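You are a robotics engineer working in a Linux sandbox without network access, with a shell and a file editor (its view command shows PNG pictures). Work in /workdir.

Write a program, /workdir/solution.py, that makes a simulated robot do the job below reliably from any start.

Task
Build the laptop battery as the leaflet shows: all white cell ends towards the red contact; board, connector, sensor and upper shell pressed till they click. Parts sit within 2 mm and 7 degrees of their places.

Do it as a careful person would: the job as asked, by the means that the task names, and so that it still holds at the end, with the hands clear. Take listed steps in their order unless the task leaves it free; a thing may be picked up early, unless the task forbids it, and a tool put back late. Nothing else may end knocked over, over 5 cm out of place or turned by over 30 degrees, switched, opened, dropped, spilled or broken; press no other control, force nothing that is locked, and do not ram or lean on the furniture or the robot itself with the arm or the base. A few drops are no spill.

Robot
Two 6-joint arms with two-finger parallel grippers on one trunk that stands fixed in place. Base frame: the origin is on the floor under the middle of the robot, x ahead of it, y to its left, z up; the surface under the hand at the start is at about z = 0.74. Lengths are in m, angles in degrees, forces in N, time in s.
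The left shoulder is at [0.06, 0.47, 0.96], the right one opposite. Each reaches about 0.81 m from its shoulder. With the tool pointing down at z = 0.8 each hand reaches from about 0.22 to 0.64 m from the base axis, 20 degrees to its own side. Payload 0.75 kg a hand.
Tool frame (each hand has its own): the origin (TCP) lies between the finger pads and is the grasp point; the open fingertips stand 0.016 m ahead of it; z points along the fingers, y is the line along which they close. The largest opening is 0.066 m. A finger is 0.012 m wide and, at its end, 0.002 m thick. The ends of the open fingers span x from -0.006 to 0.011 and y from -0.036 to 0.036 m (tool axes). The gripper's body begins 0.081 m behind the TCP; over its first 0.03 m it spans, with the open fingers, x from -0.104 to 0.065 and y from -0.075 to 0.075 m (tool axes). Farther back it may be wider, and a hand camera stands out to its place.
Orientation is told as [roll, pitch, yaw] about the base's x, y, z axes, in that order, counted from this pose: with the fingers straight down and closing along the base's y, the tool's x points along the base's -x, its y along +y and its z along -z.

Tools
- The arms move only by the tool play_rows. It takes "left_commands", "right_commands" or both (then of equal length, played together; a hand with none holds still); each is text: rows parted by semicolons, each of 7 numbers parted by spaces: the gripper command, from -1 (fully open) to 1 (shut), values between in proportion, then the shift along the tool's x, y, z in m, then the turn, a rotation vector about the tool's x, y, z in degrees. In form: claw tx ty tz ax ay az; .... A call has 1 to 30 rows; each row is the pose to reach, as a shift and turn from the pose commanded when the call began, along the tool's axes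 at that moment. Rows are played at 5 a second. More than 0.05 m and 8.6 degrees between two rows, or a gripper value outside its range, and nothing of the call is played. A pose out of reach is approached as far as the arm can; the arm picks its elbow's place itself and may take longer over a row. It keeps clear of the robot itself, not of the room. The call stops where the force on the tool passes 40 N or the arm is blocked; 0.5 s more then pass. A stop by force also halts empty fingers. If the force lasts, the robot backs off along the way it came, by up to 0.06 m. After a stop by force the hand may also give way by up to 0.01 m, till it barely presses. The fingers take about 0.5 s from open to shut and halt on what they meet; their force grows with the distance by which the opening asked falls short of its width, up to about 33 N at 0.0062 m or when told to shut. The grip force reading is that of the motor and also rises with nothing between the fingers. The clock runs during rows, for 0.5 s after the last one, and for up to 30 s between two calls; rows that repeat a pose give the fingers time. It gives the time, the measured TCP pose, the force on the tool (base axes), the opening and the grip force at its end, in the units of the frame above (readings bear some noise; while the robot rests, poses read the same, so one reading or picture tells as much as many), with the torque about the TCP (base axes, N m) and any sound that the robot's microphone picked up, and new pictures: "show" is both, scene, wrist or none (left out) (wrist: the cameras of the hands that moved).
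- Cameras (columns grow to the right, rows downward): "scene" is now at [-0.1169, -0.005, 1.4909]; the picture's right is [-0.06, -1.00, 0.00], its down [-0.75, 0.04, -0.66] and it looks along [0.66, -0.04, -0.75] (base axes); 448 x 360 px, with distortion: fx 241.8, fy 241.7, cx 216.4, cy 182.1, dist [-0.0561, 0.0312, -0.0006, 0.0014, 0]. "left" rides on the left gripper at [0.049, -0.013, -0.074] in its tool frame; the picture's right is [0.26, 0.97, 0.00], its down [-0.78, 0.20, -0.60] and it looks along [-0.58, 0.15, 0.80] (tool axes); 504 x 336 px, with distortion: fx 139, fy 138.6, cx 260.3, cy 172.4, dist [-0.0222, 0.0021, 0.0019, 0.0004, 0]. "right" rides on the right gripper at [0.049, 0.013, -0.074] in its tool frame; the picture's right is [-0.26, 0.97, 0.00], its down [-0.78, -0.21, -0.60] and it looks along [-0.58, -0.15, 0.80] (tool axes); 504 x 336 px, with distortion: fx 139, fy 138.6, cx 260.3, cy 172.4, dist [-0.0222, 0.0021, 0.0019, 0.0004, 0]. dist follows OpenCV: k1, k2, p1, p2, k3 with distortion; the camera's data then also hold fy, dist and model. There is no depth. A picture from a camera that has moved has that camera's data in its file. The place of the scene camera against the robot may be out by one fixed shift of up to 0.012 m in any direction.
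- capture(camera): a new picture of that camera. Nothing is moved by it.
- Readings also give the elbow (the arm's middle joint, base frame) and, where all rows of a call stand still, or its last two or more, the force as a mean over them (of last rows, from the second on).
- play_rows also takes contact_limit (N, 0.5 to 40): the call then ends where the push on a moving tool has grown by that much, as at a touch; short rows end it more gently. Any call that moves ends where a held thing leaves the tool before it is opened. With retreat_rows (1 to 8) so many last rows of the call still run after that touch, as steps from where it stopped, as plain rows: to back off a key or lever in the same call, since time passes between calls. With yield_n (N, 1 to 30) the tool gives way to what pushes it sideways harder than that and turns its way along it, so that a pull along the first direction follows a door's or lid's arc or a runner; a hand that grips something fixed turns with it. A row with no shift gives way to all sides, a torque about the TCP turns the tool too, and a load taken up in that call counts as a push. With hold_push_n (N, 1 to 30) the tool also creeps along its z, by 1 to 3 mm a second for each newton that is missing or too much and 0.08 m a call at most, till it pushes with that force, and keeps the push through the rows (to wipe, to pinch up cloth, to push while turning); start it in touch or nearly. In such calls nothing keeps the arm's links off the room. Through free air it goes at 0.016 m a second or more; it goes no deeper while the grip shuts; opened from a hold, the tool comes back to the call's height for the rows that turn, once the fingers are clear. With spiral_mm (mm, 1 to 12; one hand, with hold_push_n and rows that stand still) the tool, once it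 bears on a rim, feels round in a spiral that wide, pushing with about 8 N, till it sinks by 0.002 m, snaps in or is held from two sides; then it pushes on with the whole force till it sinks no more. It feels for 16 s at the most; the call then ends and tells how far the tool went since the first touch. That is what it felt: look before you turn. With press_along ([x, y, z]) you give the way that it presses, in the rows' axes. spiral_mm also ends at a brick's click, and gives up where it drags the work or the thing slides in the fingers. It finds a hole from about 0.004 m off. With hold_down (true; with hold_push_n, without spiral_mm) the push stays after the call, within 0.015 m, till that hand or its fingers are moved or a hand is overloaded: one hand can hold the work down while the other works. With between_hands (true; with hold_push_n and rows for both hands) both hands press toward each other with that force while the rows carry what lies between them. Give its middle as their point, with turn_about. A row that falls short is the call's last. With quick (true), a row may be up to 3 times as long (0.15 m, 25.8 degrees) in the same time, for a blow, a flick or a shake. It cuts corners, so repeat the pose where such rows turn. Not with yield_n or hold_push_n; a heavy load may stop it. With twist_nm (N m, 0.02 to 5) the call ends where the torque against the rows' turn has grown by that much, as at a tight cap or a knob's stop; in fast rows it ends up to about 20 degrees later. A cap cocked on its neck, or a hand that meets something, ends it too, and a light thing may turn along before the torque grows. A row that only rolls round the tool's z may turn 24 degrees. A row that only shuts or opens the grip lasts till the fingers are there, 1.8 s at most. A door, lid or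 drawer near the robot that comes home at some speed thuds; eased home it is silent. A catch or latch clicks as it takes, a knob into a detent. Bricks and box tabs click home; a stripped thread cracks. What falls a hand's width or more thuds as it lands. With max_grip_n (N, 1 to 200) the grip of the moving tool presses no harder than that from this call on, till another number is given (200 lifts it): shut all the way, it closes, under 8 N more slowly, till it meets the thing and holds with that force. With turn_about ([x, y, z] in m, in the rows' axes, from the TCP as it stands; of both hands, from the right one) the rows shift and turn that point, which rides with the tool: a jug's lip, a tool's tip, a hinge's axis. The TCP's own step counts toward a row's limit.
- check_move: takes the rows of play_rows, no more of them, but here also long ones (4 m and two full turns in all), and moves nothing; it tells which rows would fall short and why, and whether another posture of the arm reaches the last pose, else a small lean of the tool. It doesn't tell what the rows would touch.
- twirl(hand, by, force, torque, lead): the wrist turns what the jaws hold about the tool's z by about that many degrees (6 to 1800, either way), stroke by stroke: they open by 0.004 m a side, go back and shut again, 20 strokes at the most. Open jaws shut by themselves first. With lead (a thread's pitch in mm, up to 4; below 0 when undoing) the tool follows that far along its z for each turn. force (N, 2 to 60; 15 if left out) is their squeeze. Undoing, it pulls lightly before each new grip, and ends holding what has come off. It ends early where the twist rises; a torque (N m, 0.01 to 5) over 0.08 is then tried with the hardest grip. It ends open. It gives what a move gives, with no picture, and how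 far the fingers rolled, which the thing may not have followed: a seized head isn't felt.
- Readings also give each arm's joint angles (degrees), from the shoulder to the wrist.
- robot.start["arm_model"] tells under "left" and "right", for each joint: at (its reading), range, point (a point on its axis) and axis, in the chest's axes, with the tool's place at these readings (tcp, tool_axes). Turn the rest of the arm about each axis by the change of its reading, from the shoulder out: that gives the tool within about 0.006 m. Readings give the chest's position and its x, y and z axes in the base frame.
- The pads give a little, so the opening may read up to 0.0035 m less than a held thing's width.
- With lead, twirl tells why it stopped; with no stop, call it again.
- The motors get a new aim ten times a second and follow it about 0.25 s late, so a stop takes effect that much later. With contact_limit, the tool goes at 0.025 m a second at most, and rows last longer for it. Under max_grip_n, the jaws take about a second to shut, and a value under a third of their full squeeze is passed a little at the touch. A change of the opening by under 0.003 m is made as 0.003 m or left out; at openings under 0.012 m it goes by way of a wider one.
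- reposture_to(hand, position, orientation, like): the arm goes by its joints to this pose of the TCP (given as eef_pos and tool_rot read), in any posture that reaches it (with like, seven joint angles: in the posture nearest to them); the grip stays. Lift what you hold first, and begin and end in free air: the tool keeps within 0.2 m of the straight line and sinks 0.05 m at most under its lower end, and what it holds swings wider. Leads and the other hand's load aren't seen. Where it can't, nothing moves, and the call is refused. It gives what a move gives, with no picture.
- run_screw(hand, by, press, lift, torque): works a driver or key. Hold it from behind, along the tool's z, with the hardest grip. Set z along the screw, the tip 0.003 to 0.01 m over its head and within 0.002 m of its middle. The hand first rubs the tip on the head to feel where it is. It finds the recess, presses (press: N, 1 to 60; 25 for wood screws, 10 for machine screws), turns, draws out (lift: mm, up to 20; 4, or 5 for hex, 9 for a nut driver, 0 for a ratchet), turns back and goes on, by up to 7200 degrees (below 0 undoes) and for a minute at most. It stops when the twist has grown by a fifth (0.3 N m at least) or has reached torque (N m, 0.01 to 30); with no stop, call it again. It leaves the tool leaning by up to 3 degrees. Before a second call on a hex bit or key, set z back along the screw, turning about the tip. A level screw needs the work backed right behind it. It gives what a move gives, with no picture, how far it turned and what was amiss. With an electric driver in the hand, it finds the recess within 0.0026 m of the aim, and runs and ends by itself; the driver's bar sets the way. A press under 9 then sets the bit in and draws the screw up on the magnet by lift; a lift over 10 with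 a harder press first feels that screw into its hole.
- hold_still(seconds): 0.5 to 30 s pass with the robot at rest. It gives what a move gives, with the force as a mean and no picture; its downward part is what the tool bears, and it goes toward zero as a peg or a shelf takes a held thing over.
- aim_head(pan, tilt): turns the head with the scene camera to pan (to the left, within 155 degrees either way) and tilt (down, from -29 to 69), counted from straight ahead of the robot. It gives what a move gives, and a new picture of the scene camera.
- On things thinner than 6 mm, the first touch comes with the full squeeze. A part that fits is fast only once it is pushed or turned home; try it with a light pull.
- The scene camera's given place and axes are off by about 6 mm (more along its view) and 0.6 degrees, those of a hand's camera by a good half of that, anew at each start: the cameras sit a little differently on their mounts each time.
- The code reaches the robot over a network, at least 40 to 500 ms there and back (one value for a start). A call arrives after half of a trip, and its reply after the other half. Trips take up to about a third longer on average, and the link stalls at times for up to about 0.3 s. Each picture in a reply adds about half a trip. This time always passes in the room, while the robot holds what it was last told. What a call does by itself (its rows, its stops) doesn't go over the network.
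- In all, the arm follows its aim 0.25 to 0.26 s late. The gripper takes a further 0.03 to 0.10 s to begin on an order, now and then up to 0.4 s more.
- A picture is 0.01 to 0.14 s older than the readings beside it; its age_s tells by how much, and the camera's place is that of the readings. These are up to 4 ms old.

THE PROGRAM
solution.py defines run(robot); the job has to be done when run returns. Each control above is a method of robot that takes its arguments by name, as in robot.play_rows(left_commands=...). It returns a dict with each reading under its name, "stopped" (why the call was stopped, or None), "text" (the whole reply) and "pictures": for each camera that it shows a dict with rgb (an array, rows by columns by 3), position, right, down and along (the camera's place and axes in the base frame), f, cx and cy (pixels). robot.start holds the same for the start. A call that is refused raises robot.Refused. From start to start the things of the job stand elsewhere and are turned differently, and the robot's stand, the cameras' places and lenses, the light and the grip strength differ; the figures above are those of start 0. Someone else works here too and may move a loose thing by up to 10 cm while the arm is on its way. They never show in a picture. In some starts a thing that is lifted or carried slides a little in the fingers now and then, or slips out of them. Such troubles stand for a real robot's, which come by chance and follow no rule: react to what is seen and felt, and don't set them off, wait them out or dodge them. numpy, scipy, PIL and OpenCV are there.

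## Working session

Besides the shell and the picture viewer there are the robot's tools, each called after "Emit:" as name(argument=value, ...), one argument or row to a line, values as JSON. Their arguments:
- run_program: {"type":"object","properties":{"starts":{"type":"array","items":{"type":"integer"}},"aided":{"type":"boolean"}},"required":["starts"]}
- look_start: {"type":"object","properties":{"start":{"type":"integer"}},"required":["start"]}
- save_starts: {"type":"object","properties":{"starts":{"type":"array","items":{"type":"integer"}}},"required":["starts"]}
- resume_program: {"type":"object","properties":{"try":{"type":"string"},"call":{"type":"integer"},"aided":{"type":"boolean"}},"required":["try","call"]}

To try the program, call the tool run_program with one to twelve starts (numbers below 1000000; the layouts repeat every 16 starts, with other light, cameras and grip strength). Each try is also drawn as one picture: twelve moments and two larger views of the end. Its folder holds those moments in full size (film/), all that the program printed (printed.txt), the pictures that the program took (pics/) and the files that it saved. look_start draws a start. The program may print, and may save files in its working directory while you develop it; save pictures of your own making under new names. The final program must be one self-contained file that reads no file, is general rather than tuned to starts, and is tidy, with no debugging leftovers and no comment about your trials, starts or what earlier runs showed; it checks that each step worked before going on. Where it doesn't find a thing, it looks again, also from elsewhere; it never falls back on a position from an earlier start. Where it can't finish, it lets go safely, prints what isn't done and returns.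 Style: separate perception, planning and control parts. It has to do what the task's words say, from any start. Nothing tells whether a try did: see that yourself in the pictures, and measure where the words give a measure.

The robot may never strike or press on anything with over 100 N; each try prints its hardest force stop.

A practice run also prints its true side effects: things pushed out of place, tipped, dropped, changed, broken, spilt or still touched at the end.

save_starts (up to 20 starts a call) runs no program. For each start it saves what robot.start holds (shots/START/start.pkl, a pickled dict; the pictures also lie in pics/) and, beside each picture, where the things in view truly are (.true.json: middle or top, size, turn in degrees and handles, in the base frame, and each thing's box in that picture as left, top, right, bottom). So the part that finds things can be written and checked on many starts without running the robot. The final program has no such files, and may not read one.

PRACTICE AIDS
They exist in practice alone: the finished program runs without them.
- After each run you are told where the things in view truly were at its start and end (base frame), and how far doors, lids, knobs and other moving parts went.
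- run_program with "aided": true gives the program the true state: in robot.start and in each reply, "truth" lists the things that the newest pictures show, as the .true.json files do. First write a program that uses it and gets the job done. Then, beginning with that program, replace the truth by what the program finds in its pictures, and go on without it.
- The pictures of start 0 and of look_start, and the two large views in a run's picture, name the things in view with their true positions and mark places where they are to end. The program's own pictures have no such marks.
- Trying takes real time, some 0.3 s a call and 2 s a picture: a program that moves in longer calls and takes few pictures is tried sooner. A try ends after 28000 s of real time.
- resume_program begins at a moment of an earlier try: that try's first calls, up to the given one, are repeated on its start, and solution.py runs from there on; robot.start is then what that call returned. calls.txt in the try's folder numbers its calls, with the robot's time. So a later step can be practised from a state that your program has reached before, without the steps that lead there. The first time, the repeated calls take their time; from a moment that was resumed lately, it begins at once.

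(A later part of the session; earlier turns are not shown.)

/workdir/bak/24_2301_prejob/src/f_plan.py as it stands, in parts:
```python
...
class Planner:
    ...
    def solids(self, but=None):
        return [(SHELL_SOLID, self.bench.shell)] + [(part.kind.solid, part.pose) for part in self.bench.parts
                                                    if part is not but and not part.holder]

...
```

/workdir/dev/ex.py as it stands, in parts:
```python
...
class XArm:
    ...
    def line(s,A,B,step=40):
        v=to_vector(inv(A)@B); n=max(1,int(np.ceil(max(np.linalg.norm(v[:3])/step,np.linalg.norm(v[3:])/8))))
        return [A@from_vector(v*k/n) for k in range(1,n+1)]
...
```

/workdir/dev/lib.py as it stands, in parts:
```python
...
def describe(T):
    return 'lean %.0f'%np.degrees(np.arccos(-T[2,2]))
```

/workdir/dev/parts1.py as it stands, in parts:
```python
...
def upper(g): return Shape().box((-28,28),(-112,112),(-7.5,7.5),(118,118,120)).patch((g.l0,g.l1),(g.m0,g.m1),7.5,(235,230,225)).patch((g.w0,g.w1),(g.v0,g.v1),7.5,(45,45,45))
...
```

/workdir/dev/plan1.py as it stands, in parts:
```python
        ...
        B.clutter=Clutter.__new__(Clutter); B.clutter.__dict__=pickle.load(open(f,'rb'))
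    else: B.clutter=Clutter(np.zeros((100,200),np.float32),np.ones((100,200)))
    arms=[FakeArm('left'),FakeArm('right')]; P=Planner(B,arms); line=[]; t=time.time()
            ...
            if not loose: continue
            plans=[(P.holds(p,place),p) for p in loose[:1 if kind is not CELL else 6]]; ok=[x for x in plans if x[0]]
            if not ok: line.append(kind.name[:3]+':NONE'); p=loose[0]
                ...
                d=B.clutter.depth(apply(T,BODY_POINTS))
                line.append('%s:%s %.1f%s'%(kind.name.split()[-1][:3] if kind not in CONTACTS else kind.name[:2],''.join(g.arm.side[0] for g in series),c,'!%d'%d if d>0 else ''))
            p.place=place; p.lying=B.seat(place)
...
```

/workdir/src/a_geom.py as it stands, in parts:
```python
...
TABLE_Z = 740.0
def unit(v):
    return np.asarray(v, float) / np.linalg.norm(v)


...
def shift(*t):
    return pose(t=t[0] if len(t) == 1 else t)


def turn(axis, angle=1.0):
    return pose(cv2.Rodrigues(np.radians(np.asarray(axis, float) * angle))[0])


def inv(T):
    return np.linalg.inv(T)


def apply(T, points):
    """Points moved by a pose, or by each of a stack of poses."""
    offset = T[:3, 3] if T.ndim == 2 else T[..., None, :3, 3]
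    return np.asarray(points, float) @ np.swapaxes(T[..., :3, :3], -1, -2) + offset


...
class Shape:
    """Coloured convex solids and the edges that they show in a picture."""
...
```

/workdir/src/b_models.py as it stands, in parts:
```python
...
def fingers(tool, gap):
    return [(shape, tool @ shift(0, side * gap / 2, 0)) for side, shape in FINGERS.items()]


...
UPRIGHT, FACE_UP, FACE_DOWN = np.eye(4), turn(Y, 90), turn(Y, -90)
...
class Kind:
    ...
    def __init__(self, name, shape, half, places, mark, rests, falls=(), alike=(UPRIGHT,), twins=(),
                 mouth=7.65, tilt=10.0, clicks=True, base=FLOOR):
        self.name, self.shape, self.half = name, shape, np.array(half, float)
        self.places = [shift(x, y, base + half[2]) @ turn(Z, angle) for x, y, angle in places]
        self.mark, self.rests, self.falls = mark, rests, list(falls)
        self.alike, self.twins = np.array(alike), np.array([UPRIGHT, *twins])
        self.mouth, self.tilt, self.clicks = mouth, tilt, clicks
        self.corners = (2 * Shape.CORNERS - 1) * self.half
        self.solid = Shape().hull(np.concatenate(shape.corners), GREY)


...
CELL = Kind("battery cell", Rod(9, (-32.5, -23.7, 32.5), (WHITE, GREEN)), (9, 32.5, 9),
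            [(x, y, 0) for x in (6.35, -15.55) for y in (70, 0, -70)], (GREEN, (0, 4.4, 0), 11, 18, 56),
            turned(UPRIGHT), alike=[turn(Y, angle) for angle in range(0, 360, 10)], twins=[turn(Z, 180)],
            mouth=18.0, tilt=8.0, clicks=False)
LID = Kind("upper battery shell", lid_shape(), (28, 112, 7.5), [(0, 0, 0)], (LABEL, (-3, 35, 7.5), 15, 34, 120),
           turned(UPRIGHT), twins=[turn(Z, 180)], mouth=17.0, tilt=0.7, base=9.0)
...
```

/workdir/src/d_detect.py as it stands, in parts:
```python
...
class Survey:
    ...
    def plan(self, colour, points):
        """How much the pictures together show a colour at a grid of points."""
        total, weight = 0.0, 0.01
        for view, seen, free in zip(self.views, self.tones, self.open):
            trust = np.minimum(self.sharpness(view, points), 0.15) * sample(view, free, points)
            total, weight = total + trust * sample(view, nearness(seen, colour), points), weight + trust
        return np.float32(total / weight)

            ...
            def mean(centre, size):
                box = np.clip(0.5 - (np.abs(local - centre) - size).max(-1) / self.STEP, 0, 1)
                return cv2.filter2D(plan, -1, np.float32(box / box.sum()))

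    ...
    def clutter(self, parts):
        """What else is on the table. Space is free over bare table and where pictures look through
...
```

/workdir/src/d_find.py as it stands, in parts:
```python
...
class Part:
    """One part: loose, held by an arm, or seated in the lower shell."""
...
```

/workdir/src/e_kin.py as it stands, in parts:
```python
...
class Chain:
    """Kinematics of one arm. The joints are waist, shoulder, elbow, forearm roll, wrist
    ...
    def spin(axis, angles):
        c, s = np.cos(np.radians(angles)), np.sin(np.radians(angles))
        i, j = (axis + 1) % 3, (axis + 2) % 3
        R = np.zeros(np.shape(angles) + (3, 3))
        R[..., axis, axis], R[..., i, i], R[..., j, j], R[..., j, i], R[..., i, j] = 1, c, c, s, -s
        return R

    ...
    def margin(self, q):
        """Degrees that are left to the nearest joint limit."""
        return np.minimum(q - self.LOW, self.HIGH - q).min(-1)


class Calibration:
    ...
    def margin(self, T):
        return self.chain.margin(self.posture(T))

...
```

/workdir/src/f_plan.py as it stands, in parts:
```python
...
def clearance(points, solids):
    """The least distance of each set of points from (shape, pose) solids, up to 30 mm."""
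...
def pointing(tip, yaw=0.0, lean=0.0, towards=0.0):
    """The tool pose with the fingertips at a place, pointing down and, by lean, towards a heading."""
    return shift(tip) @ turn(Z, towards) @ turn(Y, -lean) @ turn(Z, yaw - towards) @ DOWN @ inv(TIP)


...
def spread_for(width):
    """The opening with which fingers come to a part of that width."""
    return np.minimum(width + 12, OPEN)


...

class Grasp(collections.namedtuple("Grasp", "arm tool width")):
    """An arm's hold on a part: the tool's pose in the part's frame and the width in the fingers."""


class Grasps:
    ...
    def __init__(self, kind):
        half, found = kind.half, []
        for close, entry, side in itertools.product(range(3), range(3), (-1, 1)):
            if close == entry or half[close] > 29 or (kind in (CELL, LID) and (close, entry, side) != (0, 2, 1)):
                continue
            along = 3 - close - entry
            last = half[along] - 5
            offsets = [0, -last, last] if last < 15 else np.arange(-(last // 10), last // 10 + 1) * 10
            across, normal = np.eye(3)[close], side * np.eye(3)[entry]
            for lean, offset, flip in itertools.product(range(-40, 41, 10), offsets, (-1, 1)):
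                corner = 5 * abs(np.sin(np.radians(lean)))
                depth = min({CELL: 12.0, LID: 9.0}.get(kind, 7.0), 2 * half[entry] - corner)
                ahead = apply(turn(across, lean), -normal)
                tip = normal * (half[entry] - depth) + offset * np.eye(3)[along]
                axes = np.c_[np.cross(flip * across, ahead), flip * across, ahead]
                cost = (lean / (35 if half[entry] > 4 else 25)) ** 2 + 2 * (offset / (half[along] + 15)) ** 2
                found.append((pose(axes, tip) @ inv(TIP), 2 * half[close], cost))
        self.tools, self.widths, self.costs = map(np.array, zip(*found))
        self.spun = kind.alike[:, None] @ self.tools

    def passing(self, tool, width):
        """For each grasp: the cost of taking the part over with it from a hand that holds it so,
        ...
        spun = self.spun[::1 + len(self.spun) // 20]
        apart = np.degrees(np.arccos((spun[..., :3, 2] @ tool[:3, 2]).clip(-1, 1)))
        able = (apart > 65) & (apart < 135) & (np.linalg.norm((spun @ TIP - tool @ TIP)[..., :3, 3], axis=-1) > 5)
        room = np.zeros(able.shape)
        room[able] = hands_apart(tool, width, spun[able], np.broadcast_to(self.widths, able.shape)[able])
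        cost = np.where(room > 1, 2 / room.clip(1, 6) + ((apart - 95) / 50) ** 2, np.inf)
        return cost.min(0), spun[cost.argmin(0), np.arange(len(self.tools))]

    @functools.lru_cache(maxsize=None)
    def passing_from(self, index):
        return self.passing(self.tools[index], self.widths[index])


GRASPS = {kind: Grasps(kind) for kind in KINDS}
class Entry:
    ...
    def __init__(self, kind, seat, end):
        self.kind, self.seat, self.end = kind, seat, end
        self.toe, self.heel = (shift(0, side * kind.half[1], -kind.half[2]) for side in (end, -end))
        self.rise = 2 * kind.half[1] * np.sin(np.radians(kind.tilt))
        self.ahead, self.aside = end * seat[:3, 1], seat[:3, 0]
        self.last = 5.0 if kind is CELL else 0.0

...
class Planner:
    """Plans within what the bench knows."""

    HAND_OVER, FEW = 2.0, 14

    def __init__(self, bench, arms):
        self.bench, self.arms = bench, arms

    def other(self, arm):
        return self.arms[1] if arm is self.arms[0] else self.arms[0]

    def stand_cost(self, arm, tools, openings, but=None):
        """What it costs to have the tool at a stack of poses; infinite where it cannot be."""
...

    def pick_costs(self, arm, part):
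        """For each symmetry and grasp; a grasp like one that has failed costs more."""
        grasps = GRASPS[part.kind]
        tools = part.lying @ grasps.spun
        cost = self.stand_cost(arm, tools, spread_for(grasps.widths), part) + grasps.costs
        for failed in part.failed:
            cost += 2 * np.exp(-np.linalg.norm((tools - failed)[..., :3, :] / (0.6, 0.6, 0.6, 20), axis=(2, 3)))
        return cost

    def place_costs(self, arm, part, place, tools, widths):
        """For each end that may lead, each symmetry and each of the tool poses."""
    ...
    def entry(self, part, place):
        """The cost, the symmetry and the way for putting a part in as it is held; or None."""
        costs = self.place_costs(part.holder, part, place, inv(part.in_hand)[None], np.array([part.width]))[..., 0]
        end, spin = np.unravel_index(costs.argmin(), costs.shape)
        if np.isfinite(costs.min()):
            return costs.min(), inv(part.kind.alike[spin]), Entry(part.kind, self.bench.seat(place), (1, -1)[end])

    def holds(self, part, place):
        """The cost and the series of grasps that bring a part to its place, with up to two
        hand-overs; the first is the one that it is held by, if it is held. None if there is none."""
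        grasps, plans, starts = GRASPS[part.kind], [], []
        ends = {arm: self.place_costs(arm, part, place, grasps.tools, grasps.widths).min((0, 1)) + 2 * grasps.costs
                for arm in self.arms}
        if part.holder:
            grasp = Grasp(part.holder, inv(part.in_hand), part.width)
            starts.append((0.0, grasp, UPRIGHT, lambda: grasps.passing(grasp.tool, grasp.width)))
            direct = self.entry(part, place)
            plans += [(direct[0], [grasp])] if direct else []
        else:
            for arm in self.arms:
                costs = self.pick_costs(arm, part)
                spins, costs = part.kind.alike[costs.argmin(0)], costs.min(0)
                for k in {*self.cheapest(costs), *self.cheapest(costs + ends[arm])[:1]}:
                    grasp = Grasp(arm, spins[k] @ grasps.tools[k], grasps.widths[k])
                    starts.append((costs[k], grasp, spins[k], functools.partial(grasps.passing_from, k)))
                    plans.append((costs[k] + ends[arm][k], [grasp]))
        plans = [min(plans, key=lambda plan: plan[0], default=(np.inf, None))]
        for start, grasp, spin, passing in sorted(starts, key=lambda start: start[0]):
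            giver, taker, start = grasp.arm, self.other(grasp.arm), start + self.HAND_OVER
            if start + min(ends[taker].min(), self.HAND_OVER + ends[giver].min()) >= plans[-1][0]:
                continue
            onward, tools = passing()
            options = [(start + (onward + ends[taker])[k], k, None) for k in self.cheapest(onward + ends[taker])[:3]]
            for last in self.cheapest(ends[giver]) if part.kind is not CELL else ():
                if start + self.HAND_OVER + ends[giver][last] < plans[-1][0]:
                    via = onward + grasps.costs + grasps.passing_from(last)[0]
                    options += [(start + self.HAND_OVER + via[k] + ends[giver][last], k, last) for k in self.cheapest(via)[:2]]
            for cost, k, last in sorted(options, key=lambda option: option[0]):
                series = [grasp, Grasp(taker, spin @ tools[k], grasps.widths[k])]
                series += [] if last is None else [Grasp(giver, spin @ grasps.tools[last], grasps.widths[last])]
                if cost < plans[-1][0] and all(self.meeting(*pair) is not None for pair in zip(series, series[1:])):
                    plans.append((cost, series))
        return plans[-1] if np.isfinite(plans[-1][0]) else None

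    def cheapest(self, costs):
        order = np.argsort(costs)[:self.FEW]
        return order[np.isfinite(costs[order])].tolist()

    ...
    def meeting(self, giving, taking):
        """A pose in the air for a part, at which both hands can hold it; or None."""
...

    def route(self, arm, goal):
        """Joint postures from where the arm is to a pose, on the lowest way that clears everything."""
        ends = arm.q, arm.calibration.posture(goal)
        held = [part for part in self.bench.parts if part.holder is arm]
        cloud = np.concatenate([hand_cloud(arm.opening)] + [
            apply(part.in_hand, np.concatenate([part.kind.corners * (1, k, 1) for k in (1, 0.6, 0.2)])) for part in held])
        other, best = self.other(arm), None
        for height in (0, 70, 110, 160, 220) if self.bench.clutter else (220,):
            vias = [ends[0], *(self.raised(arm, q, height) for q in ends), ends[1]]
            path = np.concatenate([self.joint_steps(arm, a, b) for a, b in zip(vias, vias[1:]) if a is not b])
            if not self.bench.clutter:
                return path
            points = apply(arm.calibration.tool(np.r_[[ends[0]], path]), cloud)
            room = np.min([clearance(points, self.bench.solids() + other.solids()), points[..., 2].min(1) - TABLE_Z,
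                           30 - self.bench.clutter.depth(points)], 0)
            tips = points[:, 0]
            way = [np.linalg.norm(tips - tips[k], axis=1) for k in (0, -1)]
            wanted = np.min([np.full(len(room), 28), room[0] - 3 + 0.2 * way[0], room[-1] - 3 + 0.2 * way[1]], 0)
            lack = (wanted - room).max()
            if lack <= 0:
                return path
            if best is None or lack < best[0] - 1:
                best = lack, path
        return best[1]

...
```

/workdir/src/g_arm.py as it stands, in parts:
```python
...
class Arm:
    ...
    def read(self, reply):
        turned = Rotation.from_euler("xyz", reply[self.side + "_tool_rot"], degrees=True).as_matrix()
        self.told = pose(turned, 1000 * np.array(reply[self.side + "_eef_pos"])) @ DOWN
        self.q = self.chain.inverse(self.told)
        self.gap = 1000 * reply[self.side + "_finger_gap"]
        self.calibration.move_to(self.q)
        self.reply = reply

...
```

View /workdir/v/a.png

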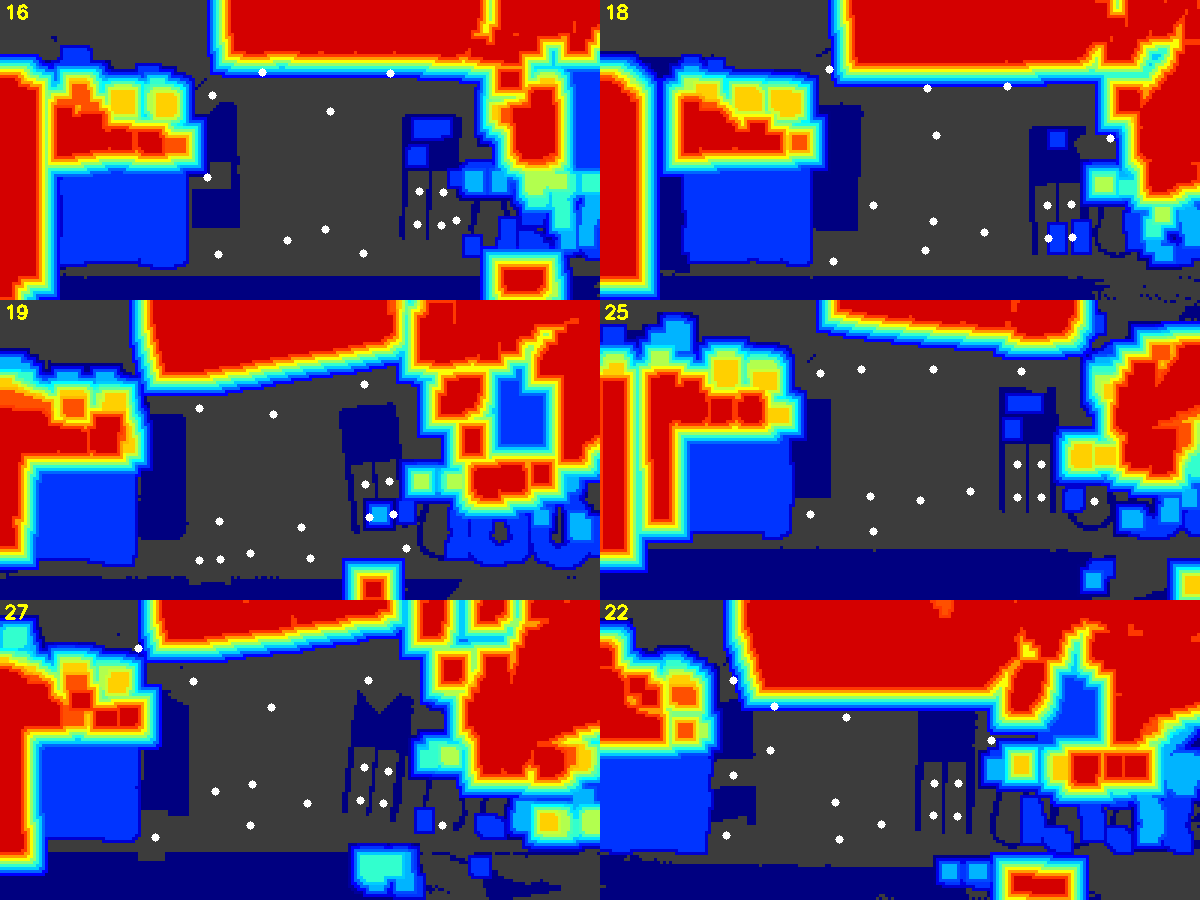

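```bash
cd /workdir && python3 - <<'EOF'
p='src/f_plan.py'; s=open(p).read()
s=s.replace('''class Grasp(collections.namedtuple("Grasp", "arm tool width")):
    """An arm's hold on a part: the tool's pose in the part's frame and the width in the fingers."""
''','''class Grasp(collections.namedtuple("Grasp", "arm tool width in_air", defaults=[False])):
    """An arm's hold on a part: the tool's pose in the part's frame, the width in the fingers,
    and whether the part is taken from the other hand or from the table."""
''')
s=s.replace("offsets = [0, -last, last] if last < 15 else np.arange(-(last // 10), last // 10 + 1) * 10","offsets = np.linspace(-last, last, 2 * int(last / 12) + 3)")
s=s.replace("self.last = 5.0 if kind is CELL else 0.0","self.last = 8.0 if kind is CELL else 0.0")
s=s.replace("HAND_OVER, FEW = 2.0, 14","HAND_OVER, STOPOVER, FEW = 2.0, 2.0, 14")
i=s.index('    def holds(self, part, place):'); j=s.index('    def cheapest(')
s=s[:i]+'''    def holds(self, part, place):
        """The least cost of bringing a part to its place, and the series of grasps for that: it may
        change hands twice in the air, or be set down once. If it is held, that grasp is the first."""
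        grasps, plans, starts = GRASPS[part.kind], [(np.inf, None)], []
        ends = {arm: self.place_costs(arm, part, place, grasps.tools, grasps.widths).min((0, 1)) + 2 * grasps.costs
                for arm in self.arms}
        if part.holder:
            held, direct = Grasp(part.holder, inv(part.in_hand), part.width), self.entry(part, place)
            starts.append((0.0, held, UPRIGHT, lambda: grasps.passing(held.tool, held.width)))
            plans += [(direct[0] + 2 * grasps.cost_like(held.tool), [held])] if direct else []
        for arm in () if part.holder else self.arms:
            costs = self.pick_costs(arm, part)
            spins, costs = part.kind.alike[costs.argmin(0)], costs.min(0)
            for k in {*self.cheapest(costs), *self.cheapest(costs + ends[arm])[:1]}:
                grasp = Grasp(arm, spins[k] @ grasps.tools[k], grasps.widths[k])
                starts.append((costs[k], grasp, spins[k], functools.partial(grasps.passing_from, k)))
                plans.append((costs[k] + ends[arm][k], [grasp]))
        best = min(plans, key=lambda plan: plan[0])
        starts.sort(key=lambda start: start[0])
        for start in starts:
            best = self.by_hand_over(part, ends, best, *start)
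        for (start, grasp, *_), arm in itertools.product(starts[:4], self.arms):
            for k in self.cheapest(ends[arm])[:2]:
                cost, second = start + self.STOPOVER + ends[arm][k], Grasp(arm, grasps.tools[k], grasps.widths[k])
                if cost + 1 < best[0]:
                    best = min(best, (cost + self.stopover(part, grasp, second)[0], [grasp, second]), key=lambda plan: plan[0])
        return best

    def by_hand_over(self, part, ends, best, start, grasp, spin, passing):
        """The best plan so far, or a better one in which the other hand takes over from that grasp."""
        grasps, giver, taker, start = GRASPS[part.kind], grasp.arm, self.other(grasp.arm), start + self.HAND_OVER
        if start + min(ends[taker].min(), self.HAND_OVER + ends[giver].min()) >= best[0]:
            return best
        onward, tools = passing()
        options = [(start + (onward + ends[taker])[k], k, None) for k in self.cheapest(onward + ends[taker])[:3]]
        for last in self.cheapest(ends[giver]) if part.kind not in (CELL, LID) else ():
            rest = start + self.HAND_OVER + ends[giver][last]
            if rest < best[0]:
                via = onward + grasps.costs + grasps.passing_from(last)[0]
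                options += [(rest + via[k], k, last) for k in self.cheapest(via)[:2]]
        for cost, k, last in sorted(options, key=lambda option: option[0]):
            series = [grasp, Grasp(taker, spin @ tools[k], grasps.widths[k], True)]
            series += [] if last is None else [Grasp(giver, spin @ grasps.tools[last], grasps.widths[last], True)]
            if cost < best[0] and all(self.meeting(*pair) is not None for pair in zip(series, series[1:])):
                return cost, series
        return best

'''+s[j:]
s=s.replace('''    @functools.lru_cache(maxsize=None)
    def passing_from''','''    def cost_like(self, tool):
        return self.costs[np.linalg.norm((self.spun - tool)[..., :3, :] / (1, 1, 1, 30), axis=(2, 3)).min(0).argmin()]

    @functools.lru_cache(maxsize=None)
    def passing_from''')
s=s.replace('''    def route(self, arm, goal):''','''    def room_for(self, part, poses):
        """How much bare table there is round a part at each of some poses."""
        points = apply(poses, part.kind.cloud)
        return np.minimum(self.bench.clutter.at(self.bench.clutter.room, points).min(1),
                          clearance(points, self.bench.solids(part)))

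    def stopover(self, part, giving, taking=None):
        """The cost and the pose of a place on the table where a hand can set a part down: upright,
        if it is to be taken again with a given grasp, else on whichever side is the lowest."""
        kind, chance = part.kind, np.random.default_rng(0)
        sides = kind.alike if taking or kind is CELL else [UPRIGHT, FACE_UP, FACE_DOWN, *(turn(X, a) for a in (90, 180, 270))]
        side = min(sides, key=lambda side: (side @ giving.tool)[2, 2])
        poses = np.tile(np.eye(4), (8000, 1, 1))
        poses[:, :3, :3] = Chain.spin(2, chance.uniform(-180, 180, len(poses)))
        poses[:, :2, 3] = chance.uniform((270, -300), (640, 300), (len(poses), 2))
        poses[:, 2, 3] = TABLE_Z + (kind.half[2] if kind is CELL else np.abs(side[2, :3]) @ kind.half)
        holds = [giving._replace(tool=side @ giving.tool)] + [taking] * bool(taking)
        for arm, tool, *_ in holds:
            poses = poses[arm.calibration.margin(poses @ tool) > 4]
        room = self.room_for(part, poses @ side) if len(poses) else np.zeros(0)
        poses, room = poses[room > 8][:300], room[room > 8][:300]
        cost = 8 / room + sum(self.stand_cost(arm, poses @ tool, spread_for(width), part) for arm, tool, width, _ in holds)
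        return (cost.min(), poses[cost.argmin()] @ side) if len(poses) else (np.inf, None)

    def touch(self, points, but=None, yaws=range(0, 360, 45), arms=None):
        """The cost, the arm and the tool pose for pressing shut fingers on the first of some points
        and on to the others."""
        tools = np.array([pointing(points[0], yaw, lean, towards) for yaw in yaws
                          for lean, towards in [(0, 0), *itertools.product((8, 16, 24, 32, 40), range(-90, 91, 30))]])
        costs = np.array([np.mean([self.stand_cost(arm, shift(point - points[0] + 3 * Z) @ tools, 0.0, but)
                                   for point in points], 0) for arm in arms or self.arms])
        arm, k = np.unravel_index(costs.argmin(), costs.shape)
        return costs.min(), (arms or self.arms)[arm], tools[k]

    def pull(self, part):
        """The arm, the tool pose and the way for drawing a part nearer by its top; or None."""
        start, options = part.lying, []
        for angle, length in itertools.product(range(90, 271, 15), (35, 55, 80)):
            way = length * turn(Z, angle)[:3, 0]
            room = self.room_for(part, np.array([shift(k * way) @ start for k in (0.5, 1)])).min()
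            moved = Part(part.kind, shift(way) @ start)
            cost = min(self.pick_costs(arm, moved, part).min() for arm in self.arms)
            options.append((min(cost, 14 - length / 40) + 0.5 * max(12 - room, 0) + length / 100, way))
        way = min(options, key=lambda option: option[0])[1]
        top = np.abs(start[2, :3]) @ part.kind.half * Z
        options = []
        for share in np.linspace(-0.8, 0.8, 5):
            point = apply(start, share * part.kind.half * Y) + top
            cost, arm, tool = self.touch([point, point + way], part)
            options.append((cost + 3 * abs(share) - share * start[:3, 1] @ unit(way), arm, tool, way))
        cost, *plan = min(options, key=lambda option: option[0])
        return plan if np.isfinite(cost) else None

    def route(self, arm, goal):''')
s=s.replace('''    def pick_costs(self, arm, part):''','''    def pick_costs(self, arm, part, but=None):''').replace("spread_for(grasps.widths), part) + grasps.costs\n        for failed","spread_for(grasps.widths), but or part) + grasps.costs\n        for failed")
s=s.replace('''[
            apply(part.in_hand, np.concatenate([part.kind.corners * (1, k, 1) for k in (1, 0.6, 0.2)])) for part in held])''','''[apply(part.in_hand, part.kind.cloud) for part in held])''')
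open(p,'w').write(s)
p='src/b_models.py'; s=open(p).read()
s=s.replace("        self.corners = (2 * Shape.CORNERS - 1) * self.half\n","        self.cloud = self.half * np.array(list(itertools.product((-1, 1), np.linspace(-1, 1, 3 + int(half[1] / 8)), (-1, 1))))\n")
open(p,'w').write(s)
p='dev/plan1.py'; s=open(p).read()
s=s.replace("ok=[x for x in plans if x[0]]","ok=[x for x in plans if x[0][1]]\n            if not ok or min(x[0][0] for x in ok)>12:\n                p=loose[0]; r=P.pull(p); line.append('PULL(%s)'%(r and (r[0].side[0],describe(r[1]),r[2][:2].round()),))\n                if r: p.lying=shift(r[2])@p.lying; ok=[x for x in [(P.holds(p,place),p)] if x[0][1]]")
s=s.replace("''.join(g.arm.side[0] for g in series)","''.join(g.arm.side[0] if g.in_air else g.arm.side[0].upper() for g in series)")
s=s.replace("np.ones((100,200)))","np.pad(np.ones((85,110)),((10,5),(45,45))))")
open(p,'w').write(s)
EOF
rm /tmp/clut*.pkl; grep -n "kind.corners" src/*.py; (dev/py dev/plan1.py 0 1 2 3 4 5 6 7 > /tmp/a.txt 2>&1 &  dev/py dev/plan1.py 8 9 10 11 12 13 14 15 > /tmp/b.txt 2>&1; wait); cat /tmp/a.txt /tmp/b.txt
```

```text
0 23s mi:RL 4.4 br:R 1.8 br:R 1.1 pl:R 1.0 boa:Rl 4.4 con:Rlr 5.7 PULL(('r', 'lean 32', array([-57., -57.]))) sen:Rlr 9.7!14 cel:L 1.7 cel:R 1.3 cel:R 2.3 cel:L 1.6 cel:L 3.9!6 PULL(('l', 'lean 40', array([-34.,   9.]))) cel:Lr 4.8!1 she:LR 9.5
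1 19s mi:RL 4.3 br:RL 4.3 br:R 3.6 pl:R 1.2 boa:Rl 5.8 con:Rl 4.2 sen:Lr 4.5 cel:L 1.6 cel:L 1.3 cel:R 2.1 cel:L 1.0 cel:L 1.1 cel:Lr 5.6 she:L 4.5!1
2 10s mi:R 2.5 br:R 1.2 br:R 1.0 pl:R 1.0 boa:Rlr 7.4 con:Rlr 8.2 sen:Lr 3.9 cel:R 1.7 cel:R 1.3 cel:R 2.3 cel:L 1.6 cel:RR 7.0!4 cel:Lr 11.2!61 she:R 2.1
3 11s mi:RL 4.3 br:RL 4.3 br:R 3.6 pl:R 1.2 PULL(('r', 'lean 24', array([-69., -40.]))) boa:Rl 4.5 con:Rl 4.2 sen:Rlr 9.2!7 cel:L 1.6 cel:L 1.3 cel:R 2.2 cel:L 1.0 cel:L 1.0 cel:L 1.9!1 PULL(('l', 'lean 24', array([-39.,  39.]))) she:L 1.9
4 32s mi:L 3.9!2 br:RL 5.2 br:LL 5.5 pl:LL 8.6 boa:Rl 11.2!67 con:Lrl 5.9 sen:Lrl 8.4 cel:L 1.7 cel:L 1.2 cel:L 3.2 cel:L 2.2 cel:L 2.3 cel:L 2.4 she:L 0.9
5 10s mi:RL 4.5 br:RL 4.7 br:R 1.4 pl:R 1.0 boa:Rl 4.2 con:Rl 6.1 sen:Rlr 7.9 cel:L 1.6 cel:L 1.8 cel:Lr 4.9 cel:L 1.3 cel:L 1.8 cel:Lr 9.6!47 she:L 4.7
6 10s mi:L 3.0 br:RL 4.2 br:RL 4.3 pl:R 2.0 boa:Rl 3.9 con:Lrl 9.6 sen:Rl 7.4!27 cel:L 1.6 cel:L 1.2 cel:L 2.0 cel:L 1.1 cel:L 1.3!0 cel:L 7.1!49 she:L 8.9!67
7 10s mi:RL 4.4 br:RL 4.5 br:R 1.4 pl:R 1.0 boa:Rl 6.9!7 con:Rlr 7.0 sen:Rlr 8.3 cel:L 1.6 cel:L 1.7 cel:R 2.4!0 cel:L 1.1 cel:L 1.4 cel:Lr 7.2!26 PULL(('r', 'lean 32', array([-40., -69.]))) she:R 3.1
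8 22s mi:RL 4.5 br:R 1.8 br:R 1.1 pl:R 1.0 boa:Rl 4.4 con:Rlr 5.7 sen:Rlr 10.4 cel:L 1.7 cel:R 1.4 cel:R 2.2 cel:L 1.1 cel:L 2.0 cel:Lr 9.1!43 she:LR 8.0!0
9 13s mi:RL 4.8 br:R 4.1 br:R 1.4 pl:R 2.1!10 boa:Rl 11.8!32 con:Lr 3.8 sen:Rlr 9.2!7 cel:L 1.8 cel:R 1.6 cel:R 2.0 cel:L 1.4 cel:Lr 5.8!1 cel:Lr 6.2 PULL(('r', 'lean 40', array([-57.,  57.]))) she:LR 8.4
10 13s mi:RL 4.6 br:RL 4.7 br:RL 5.8 pl:R 1.8 boa:Rl 4.1 con:Rl 6.4 sen:Lr 6.5 cel:L 1.6 cel:L 1.6 cel:R 2.5 cel:L 1.0 cel:L 1.1 cel:L 1.9 PULL(('l', 'lean 40', array([-48.,  27.]))) she:L 4.2!1
11 16s mi:RL 4.3 br:RL 4.5 br:RL 5.6 pl:R 1.8 boa:Rl 5.5 con:Lr 6.6 sen:Rlr 9.8 cel:L 1.6 cel:L 1.6 cel:R 2.4 cel:L 1.1 cel:LL 5.4 cel:L 11.0!80 she:L 7.5
12 8s mi:RL 4.6 br:R 1.8 br:R 1.1 pl:R 1.0 boa:Rl 4.5 con:Rlr 5.8 sen:Rlr 8.5 cel:L 1.7 cel:R 1.4 cel:R 2.3 cel:L 1.2 cel:L 1.7 cel:Lr 4.6 she:R 3.7
13 9s mi:RL 4.4 br:R 1.8 br:R 1.1 pl:R 1.0 boa:Rl 4.8 con:Rlr 6.4 sen:Rlr 7.9 cel:L 1.7 cel:R 1.3 cel:R 2.0 cel:L 1.1 cel:R 1.2 cel:Lr 4.3 she:R 4.4
14 17s mi:RL 4.2 br:RL 4.2 br:RL 4.3 pl:R 2.0 boa:Rl 3.9 con:Rl 4.3 cel:L 1.6 cel:L 1.2 cel:L 1.7 cel:L 1.0 cel:L 1.0 cel:L 1.2 she:L 5.3
15 12s mi:RL 4.3 br:RL 4.3 br:R 3.6 pl:R 1.2 boa:Rl 4.0 con:Rl 4.2 sen:Lr 6.1 cel:L 1.6 cel:L 1.3 cel:R 2.1 cel:L 1.0 cel:L 1.2 cel:L 1.6 she:LL 5.2
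```

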